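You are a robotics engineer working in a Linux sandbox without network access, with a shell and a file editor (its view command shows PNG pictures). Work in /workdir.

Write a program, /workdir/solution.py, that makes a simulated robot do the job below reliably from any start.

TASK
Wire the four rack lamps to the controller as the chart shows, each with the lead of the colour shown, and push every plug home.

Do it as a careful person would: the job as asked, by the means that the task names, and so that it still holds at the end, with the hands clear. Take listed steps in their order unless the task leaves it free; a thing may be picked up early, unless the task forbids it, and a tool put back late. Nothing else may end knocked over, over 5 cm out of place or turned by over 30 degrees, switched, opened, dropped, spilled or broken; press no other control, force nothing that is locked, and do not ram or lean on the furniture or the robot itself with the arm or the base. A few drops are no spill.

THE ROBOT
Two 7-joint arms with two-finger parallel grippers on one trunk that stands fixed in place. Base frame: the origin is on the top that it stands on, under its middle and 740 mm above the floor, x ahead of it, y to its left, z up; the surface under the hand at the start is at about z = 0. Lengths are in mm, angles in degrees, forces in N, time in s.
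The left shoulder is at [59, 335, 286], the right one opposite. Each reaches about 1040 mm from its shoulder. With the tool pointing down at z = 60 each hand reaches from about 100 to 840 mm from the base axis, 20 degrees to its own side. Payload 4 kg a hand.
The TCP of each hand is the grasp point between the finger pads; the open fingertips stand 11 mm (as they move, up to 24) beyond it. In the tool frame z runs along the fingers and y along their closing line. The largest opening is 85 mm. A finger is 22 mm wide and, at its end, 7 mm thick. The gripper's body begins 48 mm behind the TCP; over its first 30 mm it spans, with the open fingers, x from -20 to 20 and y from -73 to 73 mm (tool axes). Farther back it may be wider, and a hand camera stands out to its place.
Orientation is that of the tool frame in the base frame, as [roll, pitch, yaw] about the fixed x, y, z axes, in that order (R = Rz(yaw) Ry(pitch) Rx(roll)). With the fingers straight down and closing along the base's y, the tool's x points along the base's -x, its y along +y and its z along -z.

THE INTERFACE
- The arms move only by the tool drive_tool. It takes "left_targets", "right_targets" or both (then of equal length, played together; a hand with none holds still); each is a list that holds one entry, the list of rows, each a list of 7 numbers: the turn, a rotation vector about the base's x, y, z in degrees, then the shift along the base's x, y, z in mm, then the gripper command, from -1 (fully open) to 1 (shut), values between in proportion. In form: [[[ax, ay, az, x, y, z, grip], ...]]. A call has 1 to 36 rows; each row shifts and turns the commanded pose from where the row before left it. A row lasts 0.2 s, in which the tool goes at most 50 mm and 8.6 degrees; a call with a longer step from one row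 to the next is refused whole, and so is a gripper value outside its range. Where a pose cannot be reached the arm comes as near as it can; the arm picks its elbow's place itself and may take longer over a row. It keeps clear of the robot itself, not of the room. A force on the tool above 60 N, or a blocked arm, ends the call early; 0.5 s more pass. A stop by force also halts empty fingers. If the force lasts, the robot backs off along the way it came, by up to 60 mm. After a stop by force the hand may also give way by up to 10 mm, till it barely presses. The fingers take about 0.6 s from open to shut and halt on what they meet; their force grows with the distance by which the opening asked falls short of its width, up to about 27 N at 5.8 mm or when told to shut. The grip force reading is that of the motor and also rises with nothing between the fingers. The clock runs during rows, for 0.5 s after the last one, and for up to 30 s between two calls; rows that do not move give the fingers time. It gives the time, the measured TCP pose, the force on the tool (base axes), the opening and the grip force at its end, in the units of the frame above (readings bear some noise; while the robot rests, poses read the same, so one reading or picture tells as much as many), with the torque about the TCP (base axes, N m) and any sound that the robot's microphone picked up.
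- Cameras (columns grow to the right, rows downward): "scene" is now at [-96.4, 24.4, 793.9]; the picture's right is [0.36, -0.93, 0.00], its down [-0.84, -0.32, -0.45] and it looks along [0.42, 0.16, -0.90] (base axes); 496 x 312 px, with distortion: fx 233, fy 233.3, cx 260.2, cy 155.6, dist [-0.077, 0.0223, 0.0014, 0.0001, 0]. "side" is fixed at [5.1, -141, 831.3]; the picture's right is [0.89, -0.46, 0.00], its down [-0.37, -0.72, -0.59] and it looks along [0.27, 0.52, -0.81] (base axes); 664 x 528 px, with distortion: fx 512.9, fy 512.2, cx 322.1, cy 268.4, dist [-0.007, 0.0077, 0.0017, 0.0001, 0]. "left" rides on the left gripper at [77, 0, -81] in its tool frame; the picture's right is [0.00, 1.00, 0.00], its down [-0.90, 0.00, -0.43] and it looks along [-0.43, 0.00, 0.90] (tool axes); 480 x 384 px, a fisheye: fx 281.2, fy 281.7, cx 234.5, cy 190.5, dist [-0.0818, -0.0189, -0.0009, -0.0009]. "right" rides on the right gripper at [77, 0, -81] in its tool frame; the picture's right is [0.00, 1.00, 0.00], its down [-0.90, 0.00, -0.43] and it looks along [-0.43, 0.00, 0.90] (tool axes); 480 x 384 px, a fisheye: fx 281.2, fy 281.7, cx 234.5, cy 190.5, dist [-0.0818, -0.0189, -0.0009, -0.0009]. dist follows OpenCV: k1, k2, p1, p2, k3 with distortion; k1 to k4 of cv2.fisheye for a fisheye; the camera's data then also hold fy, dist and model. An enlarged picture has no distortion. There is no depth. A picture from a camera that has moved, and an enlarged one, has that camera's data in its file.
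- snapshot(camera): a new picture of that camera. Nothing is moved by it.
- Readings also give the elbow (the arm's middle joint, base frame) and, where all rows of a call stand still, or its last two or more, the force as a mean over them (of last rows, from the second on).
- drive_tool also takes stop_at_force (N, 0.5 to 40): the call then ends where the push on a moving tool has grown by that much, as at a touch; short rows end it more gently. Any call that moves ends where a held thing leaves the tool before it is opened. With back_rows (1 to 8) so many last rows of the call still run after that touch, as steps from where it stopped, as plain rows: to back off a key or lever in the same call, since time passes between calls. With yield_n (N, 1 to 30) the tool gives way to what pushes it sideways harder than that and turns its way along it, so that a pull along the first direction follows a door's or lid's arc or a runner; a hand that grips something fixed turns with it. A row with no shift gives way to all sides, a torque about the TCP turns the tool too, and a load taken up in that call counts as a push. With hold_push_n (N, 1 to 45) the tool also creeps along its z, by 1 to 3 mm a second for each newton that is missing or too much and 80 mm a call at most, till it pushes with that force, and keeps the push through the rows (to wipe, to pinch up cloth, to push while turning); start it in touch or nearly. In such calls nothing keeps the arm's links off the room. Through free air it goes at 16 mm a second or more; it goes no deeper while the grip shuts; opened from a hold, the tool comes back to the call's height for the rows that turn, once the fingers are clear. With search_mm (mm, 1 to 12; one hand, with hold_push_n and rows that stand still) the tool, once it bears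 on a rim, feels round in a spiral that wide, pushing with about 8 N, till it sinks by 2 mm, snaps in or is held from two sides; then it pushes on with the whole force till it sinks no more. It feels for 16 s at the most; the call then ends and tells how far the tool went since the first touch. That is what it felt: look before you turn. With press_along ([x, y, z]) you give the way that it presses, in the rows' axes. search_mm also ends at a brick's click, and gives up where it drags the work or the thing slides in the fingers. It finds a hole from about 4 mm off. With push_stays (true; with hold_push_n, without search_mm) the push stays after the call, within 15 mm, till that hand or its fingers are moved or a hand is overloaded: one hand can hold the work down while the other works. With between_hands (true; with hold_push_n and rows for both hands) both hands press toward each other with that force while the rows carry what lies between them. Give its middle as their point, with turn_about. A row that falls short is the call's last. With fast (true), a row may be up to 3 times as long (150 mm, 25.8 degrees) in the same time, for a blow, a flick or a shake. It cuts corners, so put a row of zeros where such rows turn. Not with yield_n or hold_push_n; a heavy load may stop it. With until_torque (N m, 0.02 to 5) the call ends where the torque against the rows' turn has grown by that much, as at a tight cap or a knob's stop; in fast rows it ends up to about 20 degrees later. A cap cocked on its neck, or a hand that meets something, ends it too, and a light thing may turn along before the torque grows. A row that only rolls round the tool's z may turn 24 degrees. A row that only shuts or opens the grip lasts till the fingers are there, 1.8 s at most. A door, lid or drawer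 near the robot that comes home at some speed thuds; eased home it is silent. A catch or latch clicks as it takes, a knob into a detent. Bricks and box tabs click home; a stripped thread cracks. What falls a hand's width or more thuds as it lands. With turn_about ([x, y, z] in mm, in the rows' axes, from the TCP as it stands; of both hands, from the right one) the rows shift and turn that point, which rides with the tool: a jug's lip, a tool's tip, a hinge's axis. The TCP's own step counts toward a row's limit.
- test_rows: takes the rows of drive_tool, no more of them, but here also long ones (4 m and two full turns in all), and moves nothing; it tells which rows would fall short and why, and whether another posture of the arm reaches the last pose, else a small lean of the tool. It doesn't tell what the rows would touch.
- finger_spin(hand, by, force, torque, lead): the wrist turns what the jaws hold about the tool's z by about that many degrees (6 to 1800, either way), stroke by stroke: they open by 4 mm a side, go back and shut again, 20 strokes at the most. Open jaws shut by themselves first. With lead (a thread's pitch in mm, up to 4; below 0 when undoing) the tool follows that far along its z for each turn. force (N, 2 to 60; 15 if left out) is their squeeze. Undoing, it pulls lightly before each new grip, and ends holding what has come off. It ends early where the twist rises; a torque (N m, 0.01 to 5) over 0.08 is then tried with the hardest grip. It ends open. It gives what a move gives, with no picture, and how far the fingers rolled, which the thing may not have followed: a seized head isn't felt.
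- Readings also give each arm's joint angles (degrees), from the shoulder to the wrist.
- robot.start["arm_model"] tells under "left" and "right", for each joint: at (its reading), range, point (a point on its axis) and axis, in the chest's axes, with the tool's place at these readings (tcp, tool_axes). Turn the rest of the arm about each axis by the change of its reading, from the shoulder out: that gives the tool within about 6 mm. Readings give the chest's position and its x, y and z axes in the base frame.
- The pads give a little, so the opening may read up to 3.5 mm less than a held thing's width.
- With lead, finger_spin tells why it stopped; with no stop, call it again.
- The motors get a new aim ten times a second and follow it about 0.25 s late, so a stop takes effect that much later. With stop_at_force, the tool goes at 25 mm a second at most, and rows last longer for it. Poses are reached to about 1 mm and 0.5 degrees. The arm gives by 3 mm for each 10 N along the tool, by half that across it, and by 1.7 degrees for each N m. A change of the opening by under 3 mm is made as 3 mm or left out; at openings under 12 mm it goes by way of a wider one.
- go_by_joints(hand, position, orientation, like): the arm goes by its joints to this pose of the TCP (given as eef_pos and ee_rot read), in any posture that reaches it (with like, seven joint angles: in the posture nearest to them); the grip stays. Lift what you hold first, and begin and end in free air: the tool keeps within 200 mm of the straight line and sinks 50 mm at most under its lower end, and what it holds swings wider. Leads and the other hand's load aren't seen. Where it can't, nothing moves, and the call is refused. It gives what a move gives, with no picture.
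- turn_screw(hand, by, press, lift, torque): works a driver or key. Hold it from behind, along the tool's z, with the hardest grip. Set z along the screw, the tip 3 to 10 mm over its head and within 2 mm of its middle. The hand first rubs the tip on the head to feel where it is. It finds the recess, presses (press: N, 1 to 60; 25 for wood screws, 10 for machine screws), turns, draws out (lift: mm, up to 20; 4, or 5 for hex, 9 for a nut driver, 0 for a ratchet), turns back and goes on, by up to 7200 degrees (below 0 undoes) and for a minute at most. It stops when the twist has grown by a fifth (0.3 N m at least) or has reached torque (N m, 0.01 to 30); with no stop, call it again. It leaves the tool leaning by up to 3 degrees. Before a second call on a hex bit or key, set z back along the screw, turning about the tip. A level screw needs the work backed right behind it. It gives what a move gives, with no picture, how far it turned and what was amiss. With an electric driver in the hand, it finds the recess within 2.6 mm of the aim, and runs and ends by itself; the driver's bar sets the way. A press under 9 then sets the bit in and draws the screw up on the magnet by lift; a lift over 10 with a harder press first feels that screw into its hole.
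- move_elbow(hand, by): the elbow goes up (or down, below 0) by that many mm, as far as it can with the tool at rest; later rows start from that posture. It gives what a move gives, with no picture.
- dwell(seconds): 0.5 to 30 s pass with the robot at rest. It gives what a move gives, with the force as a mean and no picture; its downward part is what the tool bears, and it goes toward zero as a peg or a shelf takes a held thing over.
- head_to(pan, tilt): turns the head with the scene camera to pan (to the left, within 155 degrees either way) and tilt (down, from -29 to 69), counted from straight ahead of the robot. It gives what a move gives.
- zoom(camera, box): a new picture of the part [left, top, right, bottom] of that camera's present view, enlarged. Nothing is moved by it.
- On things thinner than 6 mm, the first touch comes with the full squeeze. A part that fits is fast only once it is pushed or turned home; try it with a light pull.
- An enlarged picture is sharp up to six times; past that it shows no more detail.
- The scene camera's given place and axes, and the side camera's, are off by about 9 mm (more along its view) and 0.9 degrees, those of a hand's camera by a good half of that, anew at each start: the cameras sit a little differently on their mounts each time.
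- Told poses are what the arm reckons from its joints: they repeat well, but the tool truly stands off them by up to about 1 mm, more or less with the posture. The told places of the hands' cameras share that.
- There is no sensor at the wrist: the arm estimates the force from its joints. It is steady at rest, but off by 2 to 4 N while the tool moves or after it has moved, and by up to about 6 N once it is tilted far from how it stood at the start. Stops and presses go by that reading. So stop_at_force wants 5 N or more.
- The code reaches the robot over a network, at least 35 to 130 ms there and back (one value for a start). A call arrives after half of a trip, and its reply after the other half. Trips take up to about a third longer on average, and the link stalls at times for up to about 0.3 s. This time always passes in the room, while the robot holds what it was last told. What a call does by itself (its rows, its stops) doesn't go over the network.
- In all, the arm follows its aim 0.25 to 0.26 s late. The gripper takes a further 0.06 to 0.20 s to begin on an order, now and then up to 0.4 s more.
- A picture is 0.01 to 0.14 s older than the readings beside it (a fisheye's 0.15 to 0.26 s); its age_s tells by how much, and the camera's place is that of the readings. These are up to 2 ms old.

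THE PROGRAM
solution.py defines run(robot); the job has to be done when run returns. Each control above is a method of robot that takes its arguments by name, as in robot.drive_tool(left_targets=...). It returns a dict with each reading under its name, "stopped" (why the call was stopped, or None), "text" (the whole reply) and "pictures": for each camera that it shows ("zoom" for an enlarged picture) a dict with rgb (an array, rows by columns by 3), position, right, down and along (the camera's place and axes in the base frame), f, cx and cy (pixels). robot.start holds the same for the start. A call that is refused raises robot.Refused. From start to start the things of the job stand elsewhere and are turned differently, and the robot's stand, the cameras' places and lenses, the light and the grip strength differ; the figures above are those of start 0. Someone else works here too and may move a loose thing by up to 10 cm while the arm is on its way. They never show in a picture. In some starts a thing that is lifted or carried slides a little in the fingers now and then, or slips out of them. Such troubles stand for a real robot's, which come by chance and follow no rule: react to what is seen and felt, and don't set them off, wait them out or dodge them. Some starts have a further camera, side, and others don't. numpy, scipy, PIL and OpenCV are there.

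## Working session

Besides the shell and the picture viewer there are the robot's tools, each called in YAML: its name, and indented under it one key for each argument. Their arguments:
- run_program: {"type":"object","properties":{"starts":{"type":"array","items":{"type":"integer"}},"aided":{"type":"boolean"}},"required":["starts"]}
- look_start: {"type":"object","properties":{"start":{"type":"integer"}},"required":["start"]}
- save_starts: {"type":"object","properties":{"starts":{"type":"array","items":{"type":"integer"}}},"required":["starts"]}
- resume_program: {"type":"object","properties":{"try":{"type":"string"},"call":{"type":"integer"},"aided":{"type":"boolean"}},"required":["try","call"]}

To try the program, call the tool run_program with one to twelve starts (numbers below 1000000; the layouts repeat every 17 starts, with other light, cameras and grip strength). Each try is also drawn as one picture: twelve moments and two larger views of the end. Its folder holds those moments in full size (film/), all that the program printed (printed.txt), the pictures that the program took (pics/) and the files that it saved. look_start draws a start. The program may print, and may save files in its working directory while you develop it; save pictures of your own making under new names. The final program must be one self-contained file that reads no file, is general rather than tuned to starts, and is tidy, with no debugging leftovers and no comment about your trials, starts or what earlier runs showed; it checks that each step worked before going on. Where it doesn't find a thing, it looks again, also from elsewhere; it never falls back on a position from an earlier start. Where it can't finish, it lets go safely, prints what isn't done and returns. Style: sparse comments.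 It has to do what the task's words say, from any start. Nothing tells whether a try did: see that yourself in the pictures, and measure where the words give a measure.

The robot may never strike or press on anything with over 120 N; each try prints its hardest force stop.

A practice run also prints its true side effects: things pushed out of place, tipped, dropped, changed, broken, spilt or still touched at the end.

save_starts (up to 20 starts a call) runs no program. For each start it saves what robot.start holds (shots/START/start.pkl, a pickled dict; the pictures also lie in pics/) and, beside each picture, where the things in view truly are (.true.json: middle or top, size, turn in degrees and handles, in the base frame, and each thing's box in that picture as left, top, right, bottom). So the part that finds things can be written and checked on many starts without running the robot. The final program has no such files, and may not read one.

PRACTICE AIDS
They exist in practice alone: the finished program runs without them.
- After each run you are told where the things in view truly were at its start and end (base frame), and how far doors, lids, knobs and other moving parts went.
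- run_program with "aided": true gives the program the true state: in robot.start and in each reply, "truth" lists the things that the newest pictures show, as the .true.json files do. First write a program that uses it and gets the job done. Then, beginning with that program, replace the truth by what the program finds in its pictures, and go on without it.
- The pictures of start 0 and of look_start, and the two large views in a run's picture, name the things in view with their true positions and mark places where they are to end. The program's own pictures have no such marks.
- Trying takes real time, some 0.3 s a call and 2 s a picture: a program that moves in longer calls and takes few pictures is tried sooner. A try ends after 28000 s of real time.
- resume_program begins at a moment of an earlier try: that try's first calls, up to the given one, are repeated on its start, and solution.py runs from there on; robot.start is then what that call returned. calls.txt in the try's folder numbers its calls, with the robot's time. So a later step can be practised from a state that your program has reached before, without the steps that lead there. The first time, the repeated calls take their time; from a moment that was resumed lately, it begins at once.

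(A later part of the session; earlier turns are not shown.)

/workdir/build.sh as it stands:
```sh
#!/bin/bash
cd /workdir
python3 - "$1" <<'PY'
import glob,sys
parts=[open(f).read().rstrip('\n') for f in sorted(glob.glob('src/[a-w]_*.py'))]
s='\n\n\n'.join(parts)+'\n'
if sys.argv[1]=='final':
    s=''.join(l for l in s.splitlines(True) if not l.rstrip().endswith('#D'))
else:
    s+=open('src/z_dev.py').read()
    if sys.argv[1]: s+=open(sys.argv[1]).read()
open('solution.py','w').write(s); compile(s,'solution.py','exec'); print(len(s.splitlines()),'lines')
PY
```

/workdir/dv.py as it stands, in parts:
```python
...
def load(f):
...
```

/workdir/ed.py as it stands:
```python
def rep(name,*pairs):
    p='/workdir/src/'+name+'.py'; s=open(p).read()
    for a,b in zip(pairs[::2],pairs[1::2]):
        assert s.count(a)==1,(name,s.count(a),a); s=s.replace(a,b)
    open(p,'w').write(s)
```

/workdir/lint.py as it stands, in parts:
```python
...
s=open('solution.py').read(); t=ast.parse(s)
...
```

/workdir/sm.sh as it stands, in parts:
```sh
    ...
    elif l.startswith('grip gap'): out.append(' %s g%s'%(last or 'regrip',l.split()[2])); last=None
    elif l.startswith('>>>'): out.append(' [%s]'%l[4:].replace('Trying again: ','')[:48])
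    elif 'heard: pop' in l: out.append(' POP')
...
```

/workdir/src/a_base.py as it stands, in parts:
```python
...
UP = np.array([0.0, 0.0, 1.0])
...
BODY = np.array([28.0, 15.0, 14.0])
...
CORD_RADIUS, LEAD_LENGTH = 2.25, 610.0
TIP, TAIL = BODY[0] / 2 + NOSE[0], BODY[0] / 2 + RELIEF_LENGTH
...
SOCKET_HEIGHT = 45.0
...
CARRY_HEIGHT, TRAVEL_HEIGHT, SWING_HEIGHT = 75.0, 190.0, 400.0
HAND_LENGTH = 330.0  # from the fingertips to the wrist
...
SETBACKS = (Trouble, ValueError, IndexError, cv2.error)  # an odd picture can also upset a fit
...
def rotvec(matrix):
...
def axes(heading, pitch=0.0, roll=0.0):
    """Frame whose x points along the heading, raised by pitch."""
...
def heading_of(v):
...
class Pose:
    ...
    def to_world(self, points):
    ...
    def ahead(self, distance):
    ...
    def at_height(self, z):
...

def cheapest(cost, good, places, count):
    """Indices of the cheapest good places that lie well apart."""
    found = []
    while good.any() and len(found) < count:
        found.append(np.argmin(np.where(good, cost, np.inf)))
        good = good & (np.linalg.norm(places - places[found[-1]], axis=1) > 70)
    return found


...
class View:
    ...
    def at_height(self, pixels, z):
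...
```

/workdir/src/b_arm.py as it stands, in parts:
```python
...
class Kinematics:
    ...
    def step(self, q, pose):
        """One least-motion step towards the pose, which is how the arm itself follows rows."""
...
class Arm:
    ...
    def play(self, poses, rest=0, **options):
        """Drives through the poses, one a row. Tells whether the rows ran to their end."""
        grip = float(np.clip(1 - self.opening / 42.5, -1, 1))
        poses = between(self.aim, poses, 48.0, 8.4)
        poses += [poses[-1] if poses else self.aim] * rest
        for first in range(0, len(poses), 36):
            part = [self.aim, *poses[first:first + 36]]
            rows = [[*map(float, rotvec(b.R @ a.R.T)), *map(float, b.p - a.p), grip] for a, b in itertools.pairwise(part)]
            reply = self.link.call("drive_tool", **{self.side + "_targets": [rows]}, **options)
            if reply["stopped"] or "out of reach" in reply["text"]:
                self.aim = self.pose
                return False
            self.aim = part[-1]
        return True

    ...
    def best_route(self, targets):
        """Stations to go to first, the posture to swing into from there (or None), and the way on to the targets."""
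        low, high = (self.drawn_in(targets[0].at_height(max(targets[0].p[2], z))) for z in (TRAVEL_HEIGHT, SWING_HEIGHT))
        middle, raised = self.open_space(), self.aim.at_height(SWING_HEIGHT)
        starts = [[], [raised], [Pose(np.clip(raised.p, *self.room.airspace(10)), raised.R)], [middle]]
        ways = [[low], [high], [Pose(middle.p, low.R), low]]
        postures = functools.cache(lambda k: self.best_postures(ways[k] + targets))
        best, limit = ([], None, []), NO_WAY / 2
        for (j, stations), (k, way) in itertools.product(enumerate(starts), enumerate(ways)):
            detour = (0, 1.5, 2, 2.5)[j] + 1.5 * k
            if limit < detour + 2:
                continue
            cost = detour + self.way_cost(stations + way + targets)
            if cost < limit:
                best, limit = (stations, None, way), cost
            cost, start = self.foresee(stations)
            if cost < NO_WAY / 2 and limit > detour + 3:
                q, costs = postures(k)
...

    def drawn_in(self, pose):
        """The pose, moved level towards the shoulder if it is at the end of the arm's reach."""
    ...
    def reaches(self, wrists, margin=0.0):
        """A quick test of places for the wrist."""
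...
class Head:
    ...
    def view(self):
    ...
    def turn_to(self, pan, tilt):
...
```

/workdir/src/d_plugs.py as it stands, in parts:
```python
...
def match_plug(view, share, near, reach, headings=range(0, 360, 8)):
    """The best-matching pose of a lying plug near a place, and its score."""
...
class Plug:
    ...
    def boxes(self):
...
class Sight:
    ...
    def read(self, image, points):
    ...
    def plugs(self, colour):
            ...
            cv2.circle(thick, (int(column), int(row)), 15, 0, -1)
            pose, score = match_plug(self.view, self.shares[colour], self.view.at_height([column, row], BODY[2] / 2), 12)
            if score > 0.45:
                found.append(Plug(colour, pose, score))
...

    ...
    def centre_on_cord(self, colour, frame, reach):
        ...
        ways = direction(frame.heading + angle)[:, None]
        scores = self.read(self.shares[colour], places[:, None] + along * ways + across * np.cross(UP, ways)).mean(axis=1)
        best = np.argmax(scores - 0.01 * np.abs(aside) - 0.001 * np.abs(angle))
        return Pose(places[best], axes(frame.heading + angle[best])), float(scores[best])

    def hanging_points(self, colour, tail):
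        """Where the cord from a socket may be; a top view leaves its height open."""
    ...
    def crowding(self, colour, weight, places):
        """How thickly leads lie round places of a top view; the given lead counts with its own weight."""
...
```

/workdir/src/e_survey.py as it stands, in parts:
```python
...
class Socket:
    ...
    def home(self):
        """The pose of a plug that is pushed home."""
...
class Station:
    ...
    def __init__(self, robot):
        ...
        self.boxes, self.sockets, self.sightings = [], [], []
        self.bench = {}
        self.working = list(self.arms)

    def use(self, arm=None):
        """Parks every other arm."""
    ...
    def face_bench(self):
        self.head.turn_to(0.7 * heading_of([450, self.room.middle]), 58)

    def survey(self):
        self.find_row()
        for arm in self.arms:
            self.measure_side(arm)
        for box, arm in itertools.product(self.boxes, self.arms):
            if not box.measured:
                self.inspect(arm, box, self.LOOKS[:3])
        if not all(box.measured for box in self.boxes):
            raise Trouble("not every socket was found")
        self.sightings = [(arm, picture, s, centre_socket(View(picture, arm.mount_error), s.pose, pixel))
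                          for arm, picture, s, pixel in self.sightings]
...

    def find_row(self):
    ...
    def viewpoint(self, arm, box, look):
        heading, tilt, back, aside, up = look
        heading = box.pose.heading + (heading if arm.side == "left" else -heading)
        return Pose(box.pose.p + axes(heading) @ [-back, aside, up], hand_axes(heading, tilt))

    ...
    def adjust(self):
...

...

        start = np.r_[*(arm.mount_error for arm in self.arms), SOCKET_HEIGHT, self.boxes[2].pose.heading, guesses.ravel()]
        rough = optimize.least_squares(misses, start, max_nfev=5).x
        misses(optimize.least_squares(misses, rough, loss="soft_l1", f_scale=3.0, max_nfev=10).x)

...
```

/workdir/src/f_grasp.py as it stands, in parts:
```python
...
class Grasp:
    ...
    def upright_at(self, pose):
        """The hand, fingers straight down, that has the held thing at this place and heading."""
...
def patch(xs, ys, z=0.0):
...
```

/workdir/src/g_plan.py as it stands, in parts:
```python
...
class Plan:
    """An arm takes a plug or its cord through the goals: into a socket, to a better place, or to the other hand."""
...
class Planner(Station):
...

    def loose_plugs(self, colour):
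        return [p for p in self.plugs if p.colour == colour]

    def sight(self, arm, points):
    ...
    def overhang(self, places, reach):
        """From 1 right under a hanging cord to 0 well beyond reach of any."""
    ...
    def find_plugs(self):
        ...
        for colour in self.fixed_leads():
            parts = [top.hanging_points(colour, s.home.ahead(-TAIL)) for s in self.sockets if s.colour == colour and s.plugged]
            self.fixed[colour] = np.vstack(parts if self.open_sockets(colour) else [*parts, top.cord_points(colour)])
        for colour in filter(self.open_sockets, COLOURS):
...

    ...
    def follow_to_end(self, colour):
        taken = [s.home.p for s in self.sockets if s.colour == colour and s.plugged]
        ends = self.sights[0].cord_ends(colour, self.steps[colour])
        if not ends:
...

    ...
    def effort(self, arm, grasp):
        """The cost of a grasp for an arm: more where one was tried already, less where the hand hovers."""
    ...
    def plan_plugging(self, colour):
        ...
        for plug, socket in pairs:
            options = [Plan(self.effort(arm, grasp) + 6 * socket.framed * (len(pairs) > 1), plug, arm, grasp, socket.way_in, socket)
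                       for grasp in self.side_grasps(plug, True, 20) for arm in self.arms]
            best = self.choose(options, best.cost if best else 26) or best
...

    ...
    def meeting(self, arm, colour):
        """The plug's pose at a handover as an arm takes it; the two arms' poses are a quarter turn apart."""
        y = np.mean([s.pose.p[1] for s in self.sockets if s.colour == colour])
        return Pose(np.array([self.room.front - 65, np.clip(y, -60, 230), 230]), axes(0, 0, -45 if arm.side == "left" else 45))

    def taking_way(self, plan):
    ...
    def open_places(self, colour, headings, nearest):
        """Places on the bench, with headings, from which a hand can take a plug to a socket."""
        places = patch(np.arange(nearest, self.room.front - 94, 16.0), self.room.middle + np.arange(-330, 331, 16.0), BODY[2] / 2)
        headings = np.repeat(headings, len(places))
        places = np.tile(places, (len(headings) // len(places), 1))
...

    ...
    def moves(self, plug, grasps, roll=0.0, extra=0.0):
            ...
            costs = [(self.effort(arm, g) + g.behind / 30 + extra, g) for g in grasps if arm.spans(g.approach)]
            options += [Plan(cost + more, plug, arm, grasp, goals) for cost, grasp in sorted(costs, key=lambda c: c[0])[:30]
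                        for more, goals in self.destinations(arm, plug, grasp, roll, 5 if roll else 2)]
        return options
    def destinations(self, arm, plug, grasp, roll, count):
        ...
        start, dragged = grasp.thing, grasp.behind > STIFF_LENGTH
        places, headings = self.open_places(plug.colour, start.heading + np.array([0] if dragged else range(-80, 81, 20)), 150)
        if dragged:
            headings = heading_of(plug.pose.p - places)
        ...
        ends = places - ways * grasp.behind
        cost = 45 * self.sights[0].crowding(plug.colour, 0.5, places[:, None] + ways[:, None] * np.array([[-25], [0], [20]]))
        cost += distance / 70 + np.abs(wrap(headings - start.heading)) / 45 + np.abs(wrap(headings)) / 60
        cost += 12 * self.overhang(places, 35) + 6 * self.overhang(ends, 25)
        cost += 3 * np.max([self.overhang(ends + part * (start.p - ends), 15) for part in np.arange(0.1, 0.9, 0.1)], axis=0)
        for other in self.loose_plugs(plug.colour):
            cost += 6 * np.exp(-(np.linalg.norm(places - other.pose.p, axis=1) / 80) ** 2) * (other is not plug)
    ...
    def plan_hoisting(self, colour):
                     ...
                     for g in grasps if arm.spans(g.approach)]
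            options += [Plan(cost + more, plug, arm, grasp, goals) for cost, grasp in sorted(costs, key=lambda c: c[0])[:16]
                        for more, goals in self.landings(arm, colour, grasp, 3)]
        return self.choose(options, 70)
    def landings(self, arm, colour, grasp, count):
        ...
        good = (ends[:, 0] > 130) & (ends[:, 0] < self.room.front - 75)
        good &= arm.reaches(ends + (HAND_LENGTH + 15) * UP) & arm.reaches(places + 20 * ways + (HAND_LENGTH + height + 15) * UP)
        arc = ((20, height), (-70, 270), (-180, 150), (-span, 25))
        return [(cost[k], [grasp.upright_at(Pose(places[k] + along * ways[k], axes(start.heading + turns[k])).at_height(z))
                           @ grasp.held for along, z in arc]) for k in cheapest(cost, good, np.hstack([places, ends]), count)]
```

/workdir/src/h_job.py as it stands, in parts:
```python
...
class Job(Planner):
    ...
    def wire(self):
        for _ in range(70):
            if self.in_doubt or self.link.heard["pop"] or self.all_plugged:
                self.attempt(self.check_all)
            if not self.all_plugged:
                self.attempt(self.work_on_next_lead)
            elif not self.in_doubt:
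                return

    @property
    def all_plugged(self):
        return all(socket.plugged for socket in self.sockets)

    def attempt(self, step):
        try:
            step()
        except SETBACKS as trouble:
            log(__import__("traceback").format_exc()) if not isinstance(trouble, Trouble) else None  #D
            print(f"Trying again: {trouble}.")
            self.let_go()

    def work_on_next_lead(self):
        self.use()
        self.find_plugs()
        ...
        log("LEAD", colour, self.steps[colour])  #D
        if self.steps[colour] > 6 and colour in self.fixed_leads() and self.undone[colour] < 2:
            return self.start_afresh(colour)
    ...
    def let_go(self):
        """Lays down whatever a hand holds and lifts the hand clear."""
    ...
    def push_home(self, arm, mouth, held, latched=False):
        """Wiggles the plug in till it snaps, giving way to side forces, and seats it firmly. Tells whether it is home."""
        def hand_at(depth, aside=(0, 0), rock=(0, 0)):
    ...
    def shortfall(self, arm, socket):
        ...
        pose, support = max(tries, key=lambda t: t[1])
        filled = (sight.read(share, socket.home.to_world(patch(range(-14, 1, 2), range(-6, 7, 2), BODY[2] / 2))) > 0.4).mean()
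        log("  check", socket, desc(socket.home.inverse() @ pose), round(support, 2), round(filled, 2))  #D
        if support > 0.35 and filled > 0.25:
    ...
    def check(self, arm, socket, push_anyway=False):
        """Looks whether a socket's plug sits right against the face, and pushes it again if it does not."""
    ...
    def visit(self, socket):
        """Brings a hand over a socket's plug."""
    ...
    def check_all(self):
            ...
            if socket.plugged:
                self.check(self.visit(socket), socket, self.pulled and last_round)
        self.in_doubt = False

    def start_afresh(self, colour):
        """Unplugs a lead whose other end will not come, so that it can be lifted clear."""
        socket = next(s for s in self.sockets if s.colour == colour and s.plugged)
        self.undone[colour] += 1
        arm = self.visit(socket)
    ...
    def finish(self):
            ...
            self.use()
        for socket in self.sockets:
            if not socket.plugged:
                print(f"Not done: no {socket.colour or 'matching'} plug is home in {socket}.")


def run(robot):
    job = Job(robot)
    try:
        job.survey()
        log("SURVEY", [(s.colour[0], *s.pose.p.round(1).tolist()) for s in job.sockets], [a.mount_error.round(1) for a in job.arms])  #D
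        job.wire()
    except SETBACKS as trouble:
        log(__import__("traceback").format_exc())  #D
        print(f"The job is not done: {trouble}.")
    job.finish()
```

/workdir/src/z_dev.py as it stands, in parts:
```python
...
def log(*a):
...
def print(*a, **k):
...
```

```bash
cd /workdir && python3 - <<'E'
from ed import rep
rep('e_survey',
'''        self.bench = {}
        self.working = list(self.arms)
''','''        self.bench, self.surveys = {}, 0
        self.working = list(self.arms)
''',
'''    def survey(self):
        self.find_row()
''','''    def survey(self):
        if self.surveys:
            self.use()
            self.head.turn_to(25 - 10 * self.surveys, 60)
        self.surveys += 1
        self.sightings = []
        for arm in self.arms:
            arm.mount_error = np.zeros(6)
        self.find_row()
''',
'''        self.head.turn_to(0.7 * heading_of([450, self.room.middle]), 58)
''','''        self.head.turn_to(0.7 * heading_of([450, self.room.middle]), 60 - 2 * self.surveys)
''',
'''        heading, tilt, back, aside, up = look
''','''        heading, tilt, back, aside, up = np.add(look, (self.surveys - 1) * np.array([8, 4, 5, 0, -6]))
''',
'''        start = np.r_[*(arm.mount_error for arm in self.arms), SOCKET_HEIGHT, self.boxes[2].pose.heading, guesses.ravel()]
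''','''        errors = np.ravel([arm.mount_error for arm in self.arms])
        start = np.r_[errors, SOCKET_HEIGHT, self.boxes[2].pose.heading, guesses.ravel()]
''')
rep('h_job',
'''        for _ in range(70):
            if self.in_doubt or self.link.heard["pop"] or self.all_plugged:
                self.attempt(self.check_all)
            if not self.all_plugged:
                self.attempt(self.work_on_next_lead)
            elif not self.in_doubt:
                return
''','''        for _ in range(90):
            if self.needs_check or self.all_plugged:
                self.attempt(self.check_all)
            if not self.all_plugged:
                self.attempt(self.work_on_next_lead)
            elif not self.needs_check:
                return
''',
'''    def attempt(self, step):
        try:
            step()
        except SETBACKS as trouble:
            log(__import__("traceback").format_exc()) if not isinstance(trouble, Trouble) else None  #D
            print(f"Trying again: {trouble}.")
            self.let_go()
''','''    @property
    def needs_check(self):
        return self.in_doubt or self.link.heard["pop"] > 0

    def attempt(self, step):
        try:
            step()
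        except SETBACKS as trouble:
            log(__import__("traceback").format_exc()) if not isinstance(trouble, Trouble) else None  #D
            print(f"Setback: {trouble}.")
            self.let_go()
            return False
        return True
''',
'''self.undone[colour] < 2:''','''self.undone[colour] < 3:''',
'''                self.check(self.visit(socket), socket, self.pulled and last_round)
        self.in_doubt = False
''','''                self.check(self.visit(socket), socket, self.pulled and last_round)
        self.use()
        self.in_doubt = False
''',
'''        for socket in self.sockets:
            if not socket.plugged:
                print(f"Not done: no {socket.colour or 'matching'} plug is home in {socket}.")
''','''        for socket in self.sockets:
            if socket.colour and not socket.plugged:
                print(f"Not done: no {socket.colour} plug is home in {socket}.")
        if self.needs_check:
            print("Not done: the plugs could not all be checked.")
''',
'''    try:
        job.survey()
        log("SURVEY", [(s.colour[0], *s.pose.p.round(1).tolist()) for s in job.sockets], [a.mount_error.round(1) for a in job.arms])  #D
        job.wire()
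    except SETBACKS as trouble:
        log(__import__("traceback").format_exc())  #D
        print(f"The job is not done: {trouble}.")
    job.finish()
''','''    if any(job.attempt(job.survey) for _ in range(3)):
        log("SURVEY", [(s.colour[0], *s.pose.p.round(1).tolist()) for s in job.sockets], [a.mount_error.round(1) for a in job.arms])  #D
        job.wire()
    else:
        print("Not done: the sockets and the chart could not be made out, so no lamp is wired.")
    job.finish()
''',
'''"""Wiggles the plug in till it snaps, giving way to side forces, and seats it firmly. Tells whether it is home."""''',
'''"""Wiggles the plug in till it snaps, then seats it firmly. Tells whether it is home."""''',
'''        filled = (sight.read(share, socket.home.to_world(patch(range(-14, 1, 2), range(-6, 7, 2), BODY[2] / 2))) > 0.4).mean()
''','''        back = socket.home.to_world(patch(range(-14, 1, 2), range(-6, 7, 2), BODY[2] / 2))
        filled = (sight.read(share, back) > 0.4).mean()
''')
rep('b_arm',
'''            rows = [[*map(float, rotvec(b.R @ a.R.T)), *map(float, b.p - a.p), grip] for a, b in itertools.pairwise(part)]
''','''            rows = [np.r_[rotvec(b.R @ a.R.T), b.p - a.p, grip].tolist() for a, b in itertools.pairwise(part)]
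''',
'''        grip = float(np.clip(1 - self.opening / 42.5, -1, 1))''','''        grip = np.clip(1 - self.opening / 42.5, -1, 1)''',
'''        low, high = (self.drawn_in(targets[0].at_height(max(targets[0].p[2], z))) for z in (TRAVEL_HEIGHT, SWING_HEIGHT))
''','''        first = targets[0]
        low, high = (self.drawn_in(first.at_height(max(first.p[2], z))) for z in (TRAVEL_HEIGHT, SWING_HEIGHT))
''')
rep('d_plugs',
'''            pose, score = match_plug(self.view, self.shares[colour], self.view.at_height([column, row], BODY[2] / 2), 12)
''','''            place = self.view.at_height([column, row], BODY[2] / 2)
            pose, score = match_plug(self.view, self.shares[colour], place, 12)
''',
'''        scores = self.read(self.shares[colour], places[:, None] + along * ways + across * np.cross(UP, ways)).mean(axis=1)
''','''        strips = places[:, None] + along * ways + across * np.cross(UP, ways)
        scores = self.read(self.shares[colour], strips).mean(axis=1)
''')
rep('g_plan',
'''    def loose_plugs(self, colour):''','''    def filled_sockets(self, colour):
        return [s for s in self.sockets if s.colour == colour and s.plugged]

    def loose_plugs(self, colour):''',
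'''            parts = [top.hanging_points(colour, s.home.ahead(-TAIL)) for s in self.sockets if s.colour == colour and s.plugged]
''','''            parts = [top.hanging_points(colour, s.home.ahead(-TAIL)) for s in self.filled_sockets(colour)]
''',
'''        taken = [s.home.p for s in self.sockets if s.colour == colour and s.plugged]
''','''        taken = [s.home.p for s in self.filled_sockets(colour)]
''',
'''            options = [Plan(self.effort(arm, grasp) + 6 * socket.framed * (len(pairs) > 1), plug, arm, grasp, socket.way_in, socket)
''','''            lamp_first = 6 * socket.framed * (len(pairs) > 1)
            options = [Plan(self.effort(arm, grasp) + lamp_first, plug, arm, grasp, socket.way_in, socket)
''',
'''        y = np.mean([s.pose.p[1] for s in self.sockets if s.colour == colour])
        return Pose(np.array([self.room.front - 65, np.clip(y, -60, 230), 230]), axes(0, 0, -45 if arm.side == "left" else 45))
''','''        y = np.clip(np.mean([s.pose.p[1] for s in self.sockets if s.colour == colour]), -60, 230)
        return Pose(np.array([self.room.front - 65, y, 230]), axes(0, 0, -45 if arm.side == "left" else 45))
''',
'''        places = patch(np.arange(nearest, self.room.front - 94, 16.0), self.room.middle + np.arange(-330, 331, 16.0), BODY[2] / 2)
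''','''        xs, ys = np.arange(nearest, self.room.front - 94, 16.0), self.room.middle + np.arange(-330, 331, 16.0)
        places = patch(xs, ys, BODY[2] / 2)
''',
'''            options += [Plan(cost + more, plug, arm, grasp, goals) for cost, grasp in sorted(costs, key=lambda c: c[0])[:30]
''','''            options += [Plan(cost + more, plug, arm, grasp, goals) for cost, grasp in best_of(costs, 30)
''',
'''            options += [Plan(cost + more, plug, arm, grasp, goals) for cost, grasp in sorted(costs, key=lambda c: c[0])[:16]
''','''            options += [Plan(cost + more, plug, arm, grasp, goals) for cost, grasp in best_of(costs, 16)
''',
'''        places, headings = self.open_places(plug.colour, start.heading + np.array([0] if dragged else range(-80, 81, 20)), 150)
''','''        turns = np.array([0] if dragged else range(-80, 81, 20))
        places, headings = self.open_places(plug.colour, start.heading + turns, 150)
''',
'''        cost = 45 * self.sights[0].crowding(plug.colour, 0.5, places[:, None] + ways[:, None] * np.array([[-25], [0], [20]]))
''','''        along = places[:, None] + ways[:, None] * np.array([[-25], [0], [20]])
        cost = 45 * self.sights[0].crowding(plug.colour, 0.5, along)
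''',
'''        cost += 3 * np.max([self.overhang(ends + part * (start.p - ends), 15) for part in np.arange(0.1, 0.9, 0.1)], axis=0)
''','''        cost += 3 * np.max([self.overhang(ends + k / 10 * (start.p - ends), 15) for k in range(1, 9)], axis=0)
''',
'''        for socket in self.sockets:
            if socket.colour == plug.colour and socket.plugged:
                good &= np.linalg.norm(ends - socket.home.p, axis=1) < LEAD_LENGTH - 115 - grasp.behind
''','''        for socket in self.filled_sockets(plug.colour):
            good &= np.linalg.norm(ends - socket.home.p, axis=1) < LEAD_LENGTH - 115 - grasp.behind
''',
'''        good &= arm.reaches(ends + (HAND_LENGTH + 15) * UP) & arm.reaches(places + 20 * ways + (HAND_LENGTH + height + 15) * UP)
        arc = ((20, height), (-70, 270), (-180, 150), (-span, 25))
        return [(cost[k], [grasp.upright_at(Pose(places[k] + along * ways[k], axes(start.heading + turns[k])).at_height(z))
                           @ grasp.held for along, z in arc]) for k in cheapest(cost, good, np.hstack([places, ends]), count)]
''','''        good &= arm.reaches(ends + (HAND_LENGTH + 15) * UP)
        good &= arm.reaches(places + 20 * ways + (HAND_LENGTH + height + 15) * UP)
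        found = []
        for k in cheapest(cost, good, np.hstack([places, ends]), count):
            arc = [Pose(places[k] + along * ways[k], axes(start.heading + turns[k])).at_height(z)
                   for along, z in ((20, height), (-70, 270), (-180, 150), (-span, 25))]
            found.append((cost[k], [grasp.upright_at(pose) @ grasp.held for pose in arc]))
        return found
''')
rep('h_job','''        socket = next(s for s in self.sockets if s.colour == colour and s.plugged)
''','''        socket = self.filled_sockets(colour)[0]
''')
rep('a_base','''def cheapest(cost''','''def best_of(costed, count):
    return sorted(costed, key=lambda pair: pair[0])[:count]


def cheapest(cost''')
E
sed -i "s/'Trying again: '/'Setback: '/" sm.sh; ./build.sh final; python3 lint.py
cat > x11.py <<'E'

_pair=pair_up
def pair_up(wanted,present):
    if not any(g is None for g in (*wanted,*present)):
        likeness=np.array(wanted)@np.array(present).T
        orders=sorted(itertools.permutations(range(4)),key=lambda o:-np.trace(likeness[:,o])); b,s=(np.diag(likeness[:,o]) for o in orders[:2])
        log('PAIR %.2f %.2f'%(b.min(),b.sum()-s.sum()),orders[0])
    else: log('PAIR none',[g is None for g in (*wanted,*present)])
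    return _pair(wanted,present)
def run(robot):
    job=Job(robot)
    for k in range(3 if robot.start['head pan, tilt'][0]*10%3<1 else 1):
        if job.attempt(job.survey):
            log("SURVEY", [(s.colour[0], *s.pose.p.round(1).tolist()) for s in job.sockets], [a.mount_error.round(1) for a in job.arms], job.head.mount_error.round(1))
    job.find_plugs()
E
./build.sh x11.py; python3 -c "
import pickle; d=pickle.load(open('/workdir/shots/0/start.pkl','rb')); print([k for k in d if 'head' in k])"
```

```text
2195 lines
unused def run
unused def __matmul__
unused def __str__
attrs never read set()
long []
233 functions 106 docstrings 33 comments
[]
2263 lines
['head pan, tilt']
```

run_program:
  starts: [1000,1001,1002,1003,1004,1005,1006,1007,1008,1009,1010,1011]

```text
start 1000: the program ran to its end; ended at 65 s after 54 calls; force stops 0; side effects: none; picture: runs/023_start1000/film.png
truly, at the start (base frame, mm): red lead middle [195.0, -176.0, 3.0]; red plug middle [201.0, -11.0, 7.0], turned -10.0 degrees; red plug middle [243.0, -19.0, 7.0], turned -10.0 degrees; yellow lead middle [343.0, 322.0, 3.0]; yellow plug middle [334.0, 158.0, 7.0], turned -176.0 degrees; yellow plug middle [376.0, 161.0, 7.0], turned -176.0 degrees; blue lead middle [326.0, -296.0, 3.0]; blue plug middle [315.0, -132.0, 7.0], turned -3.0 degrees; blue plug middle [357.0, -135.0, 7.0], turned -3.0 degrees; green lead middle [305.0, 169.0, 4.0]; green plug middle [312.0, 6.0, 7.0], turned -169.0 degrees; green plug middle [353.0, 13.0, 7.0], turned -169.0 degrees; thumb nut middle [453.0, -424.0, 8.0], turned 0.0 degrees; wiring chart middle [630.0, 5.0, 133.0], turned -86.0 degrees; thumb nut middle [443.0, -481.0, 8.0], turned 0.0 degrees; steel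 roller middle [311.0, -465.0, 26.0], turned -90.0 degrees
truly, at the end (base frame, mm): red lead middle [195.0, -176.0, 3.0]; red plug middle [201.0, -11.0, 7.0], turned -10.0 degrees; red plug middle [243.0, -19.0, 7.0], turned -10.0 degrees; yellow lead middle [343.0, 322.0, 3.0]; yellow plug middle [334.0, 158.0, 7.0], turned -176.0 degrees; yellow plug middle [376.0, 161.0, 7.0], turned -176.0 degrees; blue lead middle [326.0, -296.0, 3.0]; blue plug middle [315.0, -132.0, 7.0], turned -3.0 degrees; blue plug middle [357.0, -135.0, 7.0], turned -3.0 degrees; green lead middle [305.0, 169.0, 4.0]; green plug middle [312.0, 6.0, 7.0], turned -169.0 degrees; green plug middle [353.0, 13.0, 7.0], turned -169.0 degrees; thumb nut middle [453.0, -424.0, 8.0], turned 0.0 degrees; thumb nut middle [443.0, -481.0, 8.0], turned 0.0 degrees; thumb nut middle [453.0, -538.0, 8.0], turned 0.0 degrees; steel roller middle [311.0, -465.0, 26.0], turned -90.0 degrees

start 1001: the program ran to its end; ended at 67 s after 52 calls; force stops 0; side effects: none; picture: runs/023_start1001/film.png
truly, at the start (base frame, mm): red lead middle [188.0, -237.0, 3.0]; red plug middle [232.0, -79.0, 7.0], turned -23.0 degrees; red plug middle [271.0, -96.0, 7.0], turned -23.0 degrees; yellow lead middle [305.0, 185.0, 3.0]; yellow plug middle [209.0, 51.0, 7.0], turned 152.0 degrees; yellow plug middle [246.0, 31.0, 7.0], turned 152.0 degrees; blue lead middle [366.0, -310.0, 3.0]; blue plug middle [362.0, -153.0, 7.0], turned 7.0 degrees; blue plug middle [404.0, -148.0, 7.0], turned 7.0 degrees; green lead middle [379.0, 299.0, 4.0]; green plug middle [347.0, 144.0, 7.0], turned 166.0 degrees; green plug middle [388.0, 134.0, 7.0], turned 166.0 degrees; wiring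 chart middle [613.0, 48.0, 133.0], turned -84.0 degrees; thumb nut middle [453.0, -424.0, 8.0], turned 0.0 degrees; steel roller middle [311.0, -465.0, 26.0], turned -90.0 degrees; thumb nut middle [443.0, -481.0, 8.0], turned 0.0 degrees
truly, at the end (base frame, mm): red lead middle [188.0, -237.0, 3.0]; red plug middle [232.0, -79.0, 7.0], turned -23.0 degrees; red plug middle [271.0, -96.0, 7.0], turned -23.0 degrees; yellow lead middle [305.0, 185.0, 3.0]; yellow plug middle [209.0, 51.0, 7.0], turned 152.0 degrees; yellow plug middle [246.0, 31.0, 7.0], turned 152.0 degrees; blue lead middle [366.0, -310.0, 3.0]; blue plug middle [362.0, -153.0, 7.0], turned 7.0 degrees; blue plug middle [404.0, -148.0, 7.0], turned 7.0 degrees; green lead middle [379.0, 299.0, 4.0]; green plug middle [347.0, 144.0, 7.0], turned 166.0 degrees; green plug middle [388.0, 134.0, 7.0], turned 166.0 degrees; thumb nut middle [453.0, -424.0, 8.0], turned 0.0 degrees; thumb nut middle [443.0, -481.0, 8.0], turned 0.0 degrees; steel roller middle [311.0, -465.0, 26.0], turned -90.0 degrees; thumb nut middle [453.0, -538.0, 8.0], turned 0.0 degrees

start 1002: the program ran to its end; ended at 65 s after 54 calls; force stops 0; side effects: none; picture: runs/023_start1002/film.png
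truly, at the start (base frame, mm): red lead middle [340.0, -186.0, 5.0]; red plug middle [226.0, -68.0, 7.0], turned 33.0 degrees; red plug middle [260.0, -43.0, 7.0], turned 37.0 degrees; yellow lead middle [290.0, 223.0, 4.0]; yellow plug middle [227.0, 71.0, 7.0], turned 167.0 degrees; yellow plug middle [263.0, 62.0, 7.0], turned 167.0 degrees; blue lead middle [349.0, -250.0, 4.0]; blue plug middle [322.0, -82.0, 7.0], turned 3.0 degrees; blue plug middle [392.0, -93.0, 7.0], turned -4.0 degrees; green lead middle [331.0, 300.0, 4.0]; green plug middle [366.0, 139.0, 7.0], turned -168.0 degrees; green plug middle [400.0, 153.0, 7.0], turned -162.0 degrees; thumb nut middle [453.0, -424.0, 8.0], turned 0.0 degrees; wiring chart middle [630.0, 59.0, 133.0], turned -90.0 degrees; thumb nut middle [443.0, -481.0, 8.0], turned 0.0 degrees; steel roller middle [311.0, -465.0, 26.0], turned -90.0 degrees
truly, at the end (base frame, mm): red lead middle [340.0, -186.0, 5.0]; red plug middle [226.0, -68.0, 7.0], turned 33.0 degrees; red plug middle [260.0, -43.0, 7.0], turned 37.0 degrees; yellow lead middle [290.0, 223.0, 4.0]; yellow plug middle [227.0, 71.0, 7.0], turned 167.0 degrees; yellow plug middle [263.0, 62.0, 7.0], turned 167.0 degrees; blue lead middle [349.0, -250.0, 4.0]; blue plug middle [322.0, -82.0, 7.0], turned 3.0 degrees; blue plug middle [392.0, -93.0, 7.0], turned -4.0 degrees; green lead middle [331.0, 300.0, 4.0]; green plug middle [366.0, 139.0, 7.0], turned -168.0 degrees; green plug middle [400.0, 153.0, 7.0], turned -162.0 degrees; thumb nut middle [453.0, -424.0, 8.0], turned 0.0 degrees; thumb nut middle [443.0, -481.0, 8.0], turned 0.0 degrees; steel roller middle [311.0, -465.0, 26.0], turned -90.0 degrees; thumb nut middle [453.0, -538.0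, 8.0], turned 0.0 degrees

start 1003: the program ran to its end; ended at 375 s after 192 calls; force stops 0; side effects: none; picture: runs/023_start1003/film.png
truly, at the start (base frame, mm): red lead middle [162.0, 11.0, 3.0]; red plug middle [236.0, 157.0, 7.0], turned -35.0 degrees; red plug middle [271.0, 133.0, 7.0], turned -35.0 degrees; yellow lead middle [285.0, 470.0, 3.0]; yellow plug middle [226.0, 316.0, 7.0], turned 168.0 degrees; yellow plug middle [267.0, 308.0, 7.0], turned 167.0 degrees; blue lead middle [379.0, 116.0, 3.0]; blue plug middle [328.0, 272.0, 7.0], turned 11.0 degrees; blue plug middle [369.0, 280.0, 7.0], turned 11.0 degrees; green lead middle [352.0, 582.0, 4.0]; green plug middle [305.0, 423.0, 7.0], turned 174.0 degrees; green plug middle [345.0, 420.0, 7.0], turned 176.0 degrees; thumb nut middle [453.0, -124.0, 8.0], turned 0.0 degrees; wiring chart middle [619.0, 375.0, 133.0], turned -88.0 degrees; thumb nut middle [443.0, -181.0, 8.0], turned 0.0 degrees; steel roller middle [311.0, -165.0, 26.0], turned -90.0 degrees
truly, at the end (base frame, mm): red lead middle [162.0, 11.0, 3.0]; red plug middle [236.0, 157.0, 7.0], turned -35.0 degrees; red plug middle [271.0, 133.0, 7.0], turned -35.0 degrees; yellow lead middle [285.0, 470.0, 3.0]; yellow plug middle [226.0, 316.0, 7.0], turned 168.0 degrees; yellow plug middle [267.0, 308.0, 7.0], turned 167.0 degrees; blue lead middle [379.0, 116.0, 3.0]; blue plug middle [328.0, 272.0, 7.0], turned 11.0 degrees; blue plug middle [369.0, 280.0, 7.0], turned 11.0 degrees; green lead middle [352.0, 582.0, 4.0]; green plug middle [305.0, 423.0, 7.0], turned 174.0 degrees; green plug middle [345.0, 420.0, 7.0], turned 176.0 degrees; leaflet middle [643.0, -535.0, 133.0],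 turned -90.0 degrees; thumb nut middle [443.0, -295.0, 8.0], turned 0.0 degrees; steel roller middle [311.0, -285.0, 26.0], turned -90.0 degrees; thumb nut middle [453.0, -238.0, 8.0], turned 0.0 degrees

start 1004: the program ran to its end; ended at 70 s after 54 calls; force stops 0; side effects: none; picture: runs/023_start1004/film.png
truly, at the start (base frame, mm): red lead middle [199.0, -299.0, 3.0]; red plug middle [244.0, -142.0, 7.0], turned -24.0 degrees; red plug middle [283.0, -159.0, 7.0], turned -24.0 degrees; yellow lead middle [320.0, 180.0, 7.0]; yellow plug middle [210.0, 61.0, 7.0], turned 146.0 degrees; yellow plug middle [245.0, 38.0, 7.0], turned 146.0 degrees; blue lead middle [392.0, -258.0, 3.0]; blue plug middle [346.0, -110.0, 7.0], turned 26.0 degrees; blue plug middle [384.0, -92.0, 7.0], turned 26.0 degrees; green lead middle [267.0, 284.0, 3.0]; green plug middle [293.0, 122.0, 7.0], turned -163.0 degrees; green plug middle [334.0, 134.0, 7.0], turned -163.0 degrees; wiring chart middle [619.0, -67.0, 133.0], turned -85.0 degrees; thumb nut middle [453.0, -424.0, 8.0], turned 0.0 degrees; steel roller middle [311.0, -465.0, 26.0], turned -90.0 degrees; thumb nut middle [443.0, -481.0, 8.0], turned 0.0 degrees
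truly, at the end (base frame, mm): red lead middle [199.0, -299.0, 3.0]; red plug middle [244.0, -142.0, 7.0], turned -24.0 degrees; red plug middle [283.0, -159.0, 7.0], turned -24.0 degrees; yellow lead middle [320.0, 180.0, 7.0]; yellow plug middle [210.0, 61.0, 7.0], turned 146.0 degrees; yellow plug middle [245.0, 38.0, 7.0], turned 146.0 degrees; blue lead middle [392.0, -258.0, 3.0]; blue plug middle [346.0, -110.0, 7.0], turned 26.0 degrees; blue plug middle [384.0, -92.0, 7.0], turned 26.0 degrees; green lead middle [267.0, 284.0, 3.0]; green plug middle [293.0, 122.0, 7.0], turned -163.0 degrees; green plug middle [334.0, 134.0, 7.0], turned -163.0 degrees; thumb nut middle [453.0, -424.0, 8.0], turned 0.0 degrees; thumb nut middle [443.0, -481.0, 8.0], turned 0.0 degrees; steel roller middle [311.0, -465.0, 26.0], turned -90.0 degrees; thumb nut middle [453.0, -538.0, 8.0], turned 0.0 degrees

start 1005: the program ran to its end; ended at 74 s after 56 calls; force stops 0; side effects: none; picture: runs/023_start1005/film.png
truly, at the start (base frame, mm): red lead middle [272.0, -235.0, 3.0]; red plug middle [202.0, -87.0, 7.0], turned 18.0 degrees; red plug middle [242.0, -74.0, 7.0], turned 18.0 degrees; yellow lead middle [313.0, 265.0, 3.0]; yellow plug middle [218.0, 131.0, 7.0], turned 152.0 degrees; yellow plug middle [255.0, 111.0, 7.0], turned 152.0 degrees; blue lead middle [368.0, -190.0, 3.0]; blue plug middle [316.0, -37.0, 7.0], turned 15.0 degrees; blue plug middle [356.0, -26.0, 7.0], turned 15.0 degrees; green lead middle [448.0, 252.0, 11.0]; green plug middle [325.0, 149.0, 7.0], turned 144.0 degrees; green plug middle [359.0, 124.0, 7.0], turned 144.0 degrees; wiring chart middle [609.0, 75.0, 133.0], turned -83.0 degrees; thumb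 nut middle [453.0, -424.0, 8.0], turned 0.0 degrees; steel roller middle [311.0, -465.0, 26.0], turned -90.0 degrees; thumb nut middle [443.0, -481.0, 8.0], turned 0.0 degrees
truly, at the end (base frame, mm): red lead middle [272.0, -235.0, 3.0]; red plug middle [202.0, -87.0, 7.0], turned 18.0 degrees; red plug middle [242.0, -74.0, 7.0], turned 18.0 degrees; yellow lead middle [313.0, 265.0, 3.0]; yellow plug middle [218.0, 131.0, 7.0], turned 152.0 degrees; yellow plug middle [255.0, 111.0, 7.0], turned 152.0 degrees; blue lead middle [368.0, -190.0, 3.0]; blue plug middle [316.0, -37.0, 7.0], turned 15.0 degrees; blue plug middle [356.0, -26.0, 7.0], turned 15.0 degrees; green lead middle [448.0, 252.0, 11.0]; green plug middle [325.0, 149.0, 7.0], turned 144.0 degrees; green plug middle [359.0, 124.0, 7.0], turned 144.0 degrees; thumb nut middle [453.0, -424.0, 8.0], turned 0.0 degrees; thumb nut middle [443.0, -481.0, 8.0], turned 0.0 degrees; steel roller middle [311.0, -465.0, 26.0], turned -90.0 degrees; thumb nut middle [453.0, -538.0, 8.0], turned 0.0 degrees

start 1006: the program ran to its end; ended at 230 s after 163 calls; force stops 0; side effects: none; picture: runs/023_start1006/film.png
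truly, at the start (base frame, mm): red lead middle [314.0, -222.0, 3.0]; red plug middle [213.0, -92.0, 7.0], turned 30.0 degrees; red plug middle [250.0, -71.0, 7.0], turned 30.0 degrees; yellow lead middle [231.0, 254.0, 4.0]; yellow plug middle [182.0, 100.0, 7.0], turned 168.0 degrees; yellow plug middle [222.0, 88.0, 7.0], turned 173.0 degrees; blue lead middle [225.0, -103.0, 5.0]; blue plug middle [289.0, 45.0, 7.0], turned -30.0 degrees; blue plug middle [325.0, 24.0, 7.0], turned -30.0 degrees; green lead middle [303.0, 290.0, 4.0]; green plug middle [335.0, 129.0, 7.0], turned -169.0 degrees; green plug middle [375.0, 143.0, 7.0], turned -162.0 degrees; wiring chart middle [620.0, 117.0, 133.0], turned -89.0 degrees; thumb nut middle [453.0, -374.0, 8.0], turned 0.0 degrees; steel roller middle [311.0, -415.0, 26.0], turned -90.0 degrees; thumb nut middle [443.0, -431.0, 8.0], turned 0.0 degrees
truly, at the end (base frame, mm): red lead middle [314.0, -222.0, 3.0]; red plug middle [213.0, -92.0, 7.0], turned 30.0 degrees; red plug middle [250.0, -71.0, 7.0], turned 30.0 degrees; yellow lead middle [231.0, 254.0, 4.0]; yellow plug middle [182.0, 100.0, 7.0], turned 168.0 degrees; yellow plug middle [222.0, 88.0, 7.0], turned 173.0 degrees; blue lead middle [225.0, -103.0, 5.0]; blue plug middle [289.0, 45.0, 7.0], turned -30.0 degrees; blue plug middle [325.0, 24.0, 7.0], turned -30.0 degrees; green lead middle [303.0, 290.0, 4.0]; green plug middle [335.0, 129.0, 7.0], turned -169.0 degrees; green plug middle [375.0, 143.0, 7.0], turned -162.0 degrees; thumb nut middle [443.0, -431.0, 8.0], turned 0.0 degrees; thumb nut middle [453.0, -374.0, 8.0], turned 0.0 degrees; thumb nut middle [453.0, -488.0, 8.0], turned 0.0 degrees; steel roller middle [311.0, -415.0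, 26.0], turned -90.0 degrees

start 1007: the program ran to its end; ended at 76 s after 58 calls; force stops 0; side effects: none; picture: runs/023_start1007/film.png
truly, at the start (base frame, mm): red lead middle [140.0, -95.0, 3.0]; red plug middle [179.0, 65.0, 7.0], turned -21.0 degrees; red plug middle [219.0, 50.0, 7.0], turned -21.0 degrees; yellow lead middle [261.0, 356.0, 3.0]; yellow plug middle [238.0, 194.0, 7.0], turned 179.0 degrees; yellow plug middle [280.0, 194.0, 7.0], turned 179.0 degrees; blue lead middle [348.0, -208.0, 3.0]; blue plug middle [370.0, -49.0, 7.0], turned -7.0 degrees; blue plug middle [411.0, -54.0, 7.0], turned -7.0 degrees; green lead middle [337.0, 344.0, 3.0]; green plug middle [330.0, 180.0, 7.0], turned -175.0 degrees; green plug middle [372.0, 184.0, 7.0], turned -175.0 degrees; wiring chart middle [603.0, 95.0, 133.0], turned -90.0 degrees
truly, at the end (base frame, mm): red lead middle [140.0, -95.0, 3.0]; red plug middle [179.0, 65.0, 7.0], turned -21.0 degrees; red plug middle [219.0, 50.0, 7.0], turned -21.0 degrees; yellow lead middle [261.0, 356.0, 3.0]; yellow plug middle [238.0, 194.0, 7.0], turned 179.0 degrees; yellow plug middle [280.0, 194.0, 7.0], turned 179.0 degrees; blue lead middle [348.0, -208.0, 3.0]; blue plug middle [370.0, -49.0, 7.0], turned -7.0 degrees; blue plug middle [411.0, -54.0, 7.0], turned -7.0 degrees; green lead middle [337.0, 344.0, 3.0]; green plug middle [330.0, 180.0, 7.0], turned -175.0 degrees; green plug middle [372.0, 184.0, 7.0], turned -175.0 degrees; thumb nut middle [453.0, -438.0, 8.0], turned 0.0 degrees; thumb nut middle [443.0, -381.0, 8.0], turned 0.0 degrees; thumb nut middle [443.0, -495.0, 8.0], turned 0.0 degrees; red roller middle [311.0, -425.0, 26.0],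 turned -90.0 degrees

start 1008: the program ran to its end; ended at 242 s after 160 calls; force stops 0; side effects: none; picture: runs/023_start1008/film.png
truly, at the start (base frame, mm): red lead middle [134.0, -76.0, 3.0]; red plug middle [189.0, 79.0, 7.0], turned -27.0 degrees; red plug middle [227.0, 59.0, 7.0], turned -27.0 degrees; yellow lead middle [234.0, 313.0, 3.0]; yellow plug middle [217.0, 158.0, 7.0], turned -164.0 degrees; yellow plug middle [259.0, 146.0, 7.0], turned 176.0 degrees; blue lead middle [368.0, -208.0, 3.0]; blue plug middle [366.0, -48.0, 7.0], turned 3.0 degrees; blue plug middle [408.0, -46.0, 7.0], turned 3.0 degrees; green lead middle [256.0, 392.0, 5.0]; green plug middle [312.0, 237.0, 7.0], turned -148.0 degrees; green plug middle [349.0, 257.0, 7.0], turned -154.0 degrees; wiring chart middle [632.0, 118.0, 133.0], turned -93.0 degrees; thumb nut middle [453.0, -324.0, 8.0], turned 0.0 degrees
truly, at the end (base frame, mm): red lead middle [134.0, -76.0, 3.0]; red plug middle [189.0, 79.0, 7.0], turned -27.0 degrees; red plug middle [227.0, 59.0, 7.0], turned -27.0 degrees; yellow lead middle [234.0, 313.0, 3.0]; yellow plug middle [217.0, 158.0, 7.0], turned -164.0 degrees; yellow plug middle [259.0, 146.0, 7.0], turned 176.0 degrees; blue lead middle [368.0, -208.0, 3.0]; blue plug middle [366.0, -48.0, 7.0], turned 3.0 degrees; blue plug middle [408.0, -46.0, 7.0], turned 3.0 degrees; green lead middle [256.0, 392.0, 5.0]; green plug middle [312.0, 237.0, 7.0], turned -148.0 degrees; green plug middle [349.0, 257.0, 7.0], turned -154.0 degrees; thumb nut middle [453.0, -438.0, 8.0], turned 0.0 degrees; thumb nut middle [443.0, -381.0, 8.0], turned 0.0 degrees; thumb nut middle [443.0, -495.0, 8.0], turned 0.0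 degrees; red roller middle [311.0, -425.0, 26.0], turned -90.0 degrees

start 1009: the program ran to its end; ended at 111 s after 60 calls; force stops 0; side effects: none; picture: runs/023_start1009/film.png
truly, at the start (base frame, mm): red lead middle [243.0, -137.0, 3.0]; red plug middle [226.0, 25.0, 7.0], turned 0.0 degrees; red plug middle [268.0, 25.0, 7.0], turned -4.0 degrees; yellow lead middle [169.0, 373.0, 3.0]; yellow plug middle [227.0, 220.0, 7.0], turned -152.0 degrees; yellow plug middle [264.0, 239.0, 7.0], turned -152.0 degrees; blue lead middle [306.0, -170.0, 4.0]; blue plug middle [344.0, -10.0, 7.0], turned -16.0 degrees; blue plug middle [378.0, -24.0, 7.0], turned -24.0 degrees; green lead middle [395.0, 432.0, 3.0]; green plug middle [365.0, 278.0, 7.0], turned 162.0 degrees; green plug middle [405.0, 265.0, 7.0], turned 162.0 degrees; wiring chart middle [630.0, 183.0, 133.0], turned -89.0 degrees
truly, at the end (base frame, mm): red lead middle [243.0, -137.0, 3.0]; red plug middle [226.0, 25.0, 7.0], turned 0.0 degrees; red plug middle [268.0, 25.0, 7.0], turned -4.0 degrees; yellow lead middle [169.0, 373.0, 3.0]; yellow plug middle [227.0, 220.0, 7.0], turned -152.0 degrees; yellow plug middle [264.0, 239.0, 7.0], turned -152.0 degrees; blue lead middle [306.0, -170.0, 4.0]; blue plug middle [344.0, -10.0, 7.0], turned -16.0 degrees; blue plug middle [378.0, -24.0, 7.0], turned -24.0 degrees; green lead middle [395.0, 432.0, 3.0]; green plug middle [365.0, 278.0, 7.0], turned 162.0 degrees; green plug middle [405.0, 265.0, 7.0], turned 162.0 degrees; thumb nut middle [453.0, -438.0, 8.0], turned 0.0 degrees; thumb nut middle [443.0, -381.0, 8.0], turned 0.0 degrees; thumb nut middle [443.0, -495.0, 8.0], turned 0.0 degrees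; red roller middle [311.0, -425.0, 26.0], turned -90.0 degrees

start 1010: the program ran to its end; ended at 212 s after 159 calls; force stops 0; side effects: none; picture: runs/023_start1010/film.png
truly, at the start (base frame, mm): red lead middle [215.0, -288.0, 3.0]; red plug middle [215.0, -123.0, 7.0], turned -8.0 degrees; red plug middle [257.0, -129.0, 7.0], turned -8.0 degrees; yellow lead middle [228.0, 294.0, 4.0]; yellow plug middle [205.0, 128.0, 7.0], turned -179.0 degrees; yellow plug middle [250.0, 134.0, 7.0], turned 176.0 degrees; blue lead middle [358.0, -219.0, 3.0]; blue plug middle [348.0, -56.0, 7.0], turned -4.0 degrees; blue plug middle [390.0, -59.0, 7.0], turned -4.0 degrees; green lead middle [298.0, 217.0, 3.0]; green plug middle [330.0, 57.0, 7.0], turned -166.0 degrees; green plug middle [371.0, 69.0, 7.0], turned -159.0 degrees; wiring chart middle [634.0, 91.0, 133.0], turned -88.0 degrees; thumb nut middle [453.0, -424.0, 8.0], turned 0.0 degrees; thumb nut middle [443.0, -481.0, 8.0], turned 0.0 degrees; steel roller middle [311.0, -465.0, 26.0], turned -90.0 degrees
truly, at the end (base frame, mm): red lead middle [215.0, -288.0, 3.0]; red plug middle [215.0, -123.0, 7.0], turned -8.0 degrees; red plug middle [257.0, -129.0, 7.0], turned -8.0 degrees; yellow lead middle [228.0, 294.0, 4.0]; yellow plug middle [205.0, 128.0, 7.0], turned -179.0 degrees; yellow plug middle [250.0, 134.0, 7.0], turned 176.0 degrees; blue lead middle [358.0, -219.0, 3.0]; blue plug middle [348.0, -56.0, 7.0], turned -4.0 degrees; blue plug middle [390.0, -59.0, 7.0], turned -4.0 degrees; green lead middle [298.0, 217.0, 3.0]; green plug middle [330.0, 57.0, 7.0], turned -166.0 degrees; green plug middle [371.0, 69.0, 7.0], turned -159.0 degrees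; thumb nut middle [453.0, -424.0, 8.0], turned 0.0 degrees; thumb nut middle [443.0, -481.0, 8.0], turned 0.0 degrees; steel roller middle [311.0, -465.0, 26.0], turned -90.0 degrees; thumb nut middle [453.0, -538.0, 8.0], turned 0.0 degrees

start 1011: the program ran to its end; ended at 70 s after 54 calls; force stops 0; side effects: none; picture: runs/023_start1011/film.png
truly, at the start (base frame, mm): red lead middle [258.0, -263.0, 4.0]; red plug middle [231.0, -110.0, 7.0], turned -5.0 degrees; red plug middle [269.0, -92.0, 7.0], turned 5.0 degrees; yellow lead middle [273.0, 172.0, 4.0]; yellow plug middle [184.0, 27.0, 7.0], turned 155.0 degrees; yellow plug middle [229.0, 21.0, 7.0], turned 151.0 degrees; blue lead middle [295.0, -295.0, 5.0]; blue plug middle [331.0, -134.0, 7.0], turned -22.0 degrees; blue plug middle [370.0, -150.0, 7.0], turned -15.0 degrees; green lead middle [271.0, 209.0, 5.0]; green plug middle [280.0, 39.0, 7.0], turned -175.0 degrees; green plug middle [320.0, 59.0, 7.0], turned -176.0 degrees; wiring chart middle [640.0, -23.0, 133.0], turned -88.0 degrees; thumb nut middle [453.0, -424.0, 8.0], turned 0.0 degrees; thumb nut middle [443.0, -481.0, 8.0], turned 0.0 degrees; steel roller middle [311.0, -465.0, 26.0], turned -90.0 degrees
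truly, at the end (base frame, mm): red lead middle [258.0, -263.0, 4.0]; red plug middle [231.0, -110.0, 7.0], turned -5.0 degrees; red plug middle [269.0, -92.0, 7.0], turned 5.0 degrees; yellow lead middle [273.0, 172.0, 4.0]; yellow plug middle [184.0, 27.0, 7.0], turned 155.0 degrees; yellow plug middle [229.0, 21.0, 7.0], turned 151.0 degrees; blue lead middle [295.0, -295.0, 5.0]; blue plug middle [331.0, -134.0, 7.0], turned -22.0 degrees; blue plug middle [370.0, -150.0, 7.0], turned -15.0 degrees; green lead middle [271.0, 209.0, 5.0]; green plug middle [280.0, 39.0, 7.0], turned -175.0 degrees; green plug middle [320.0, 59.0, 7.0], turned -176.0 degrees; thumb nut middle [453.0, -424.0, 8.0], turned 0.0 degrees; thumb nut middle [443.0, -481.0, 8.0], turned 0.0 degrees; steel roller middle [311.0, -465.0, 26.0], turned -90.0 degrees; thumb nut middle [453.0, -538.0, 8.0], turned 0.0 degrees
```

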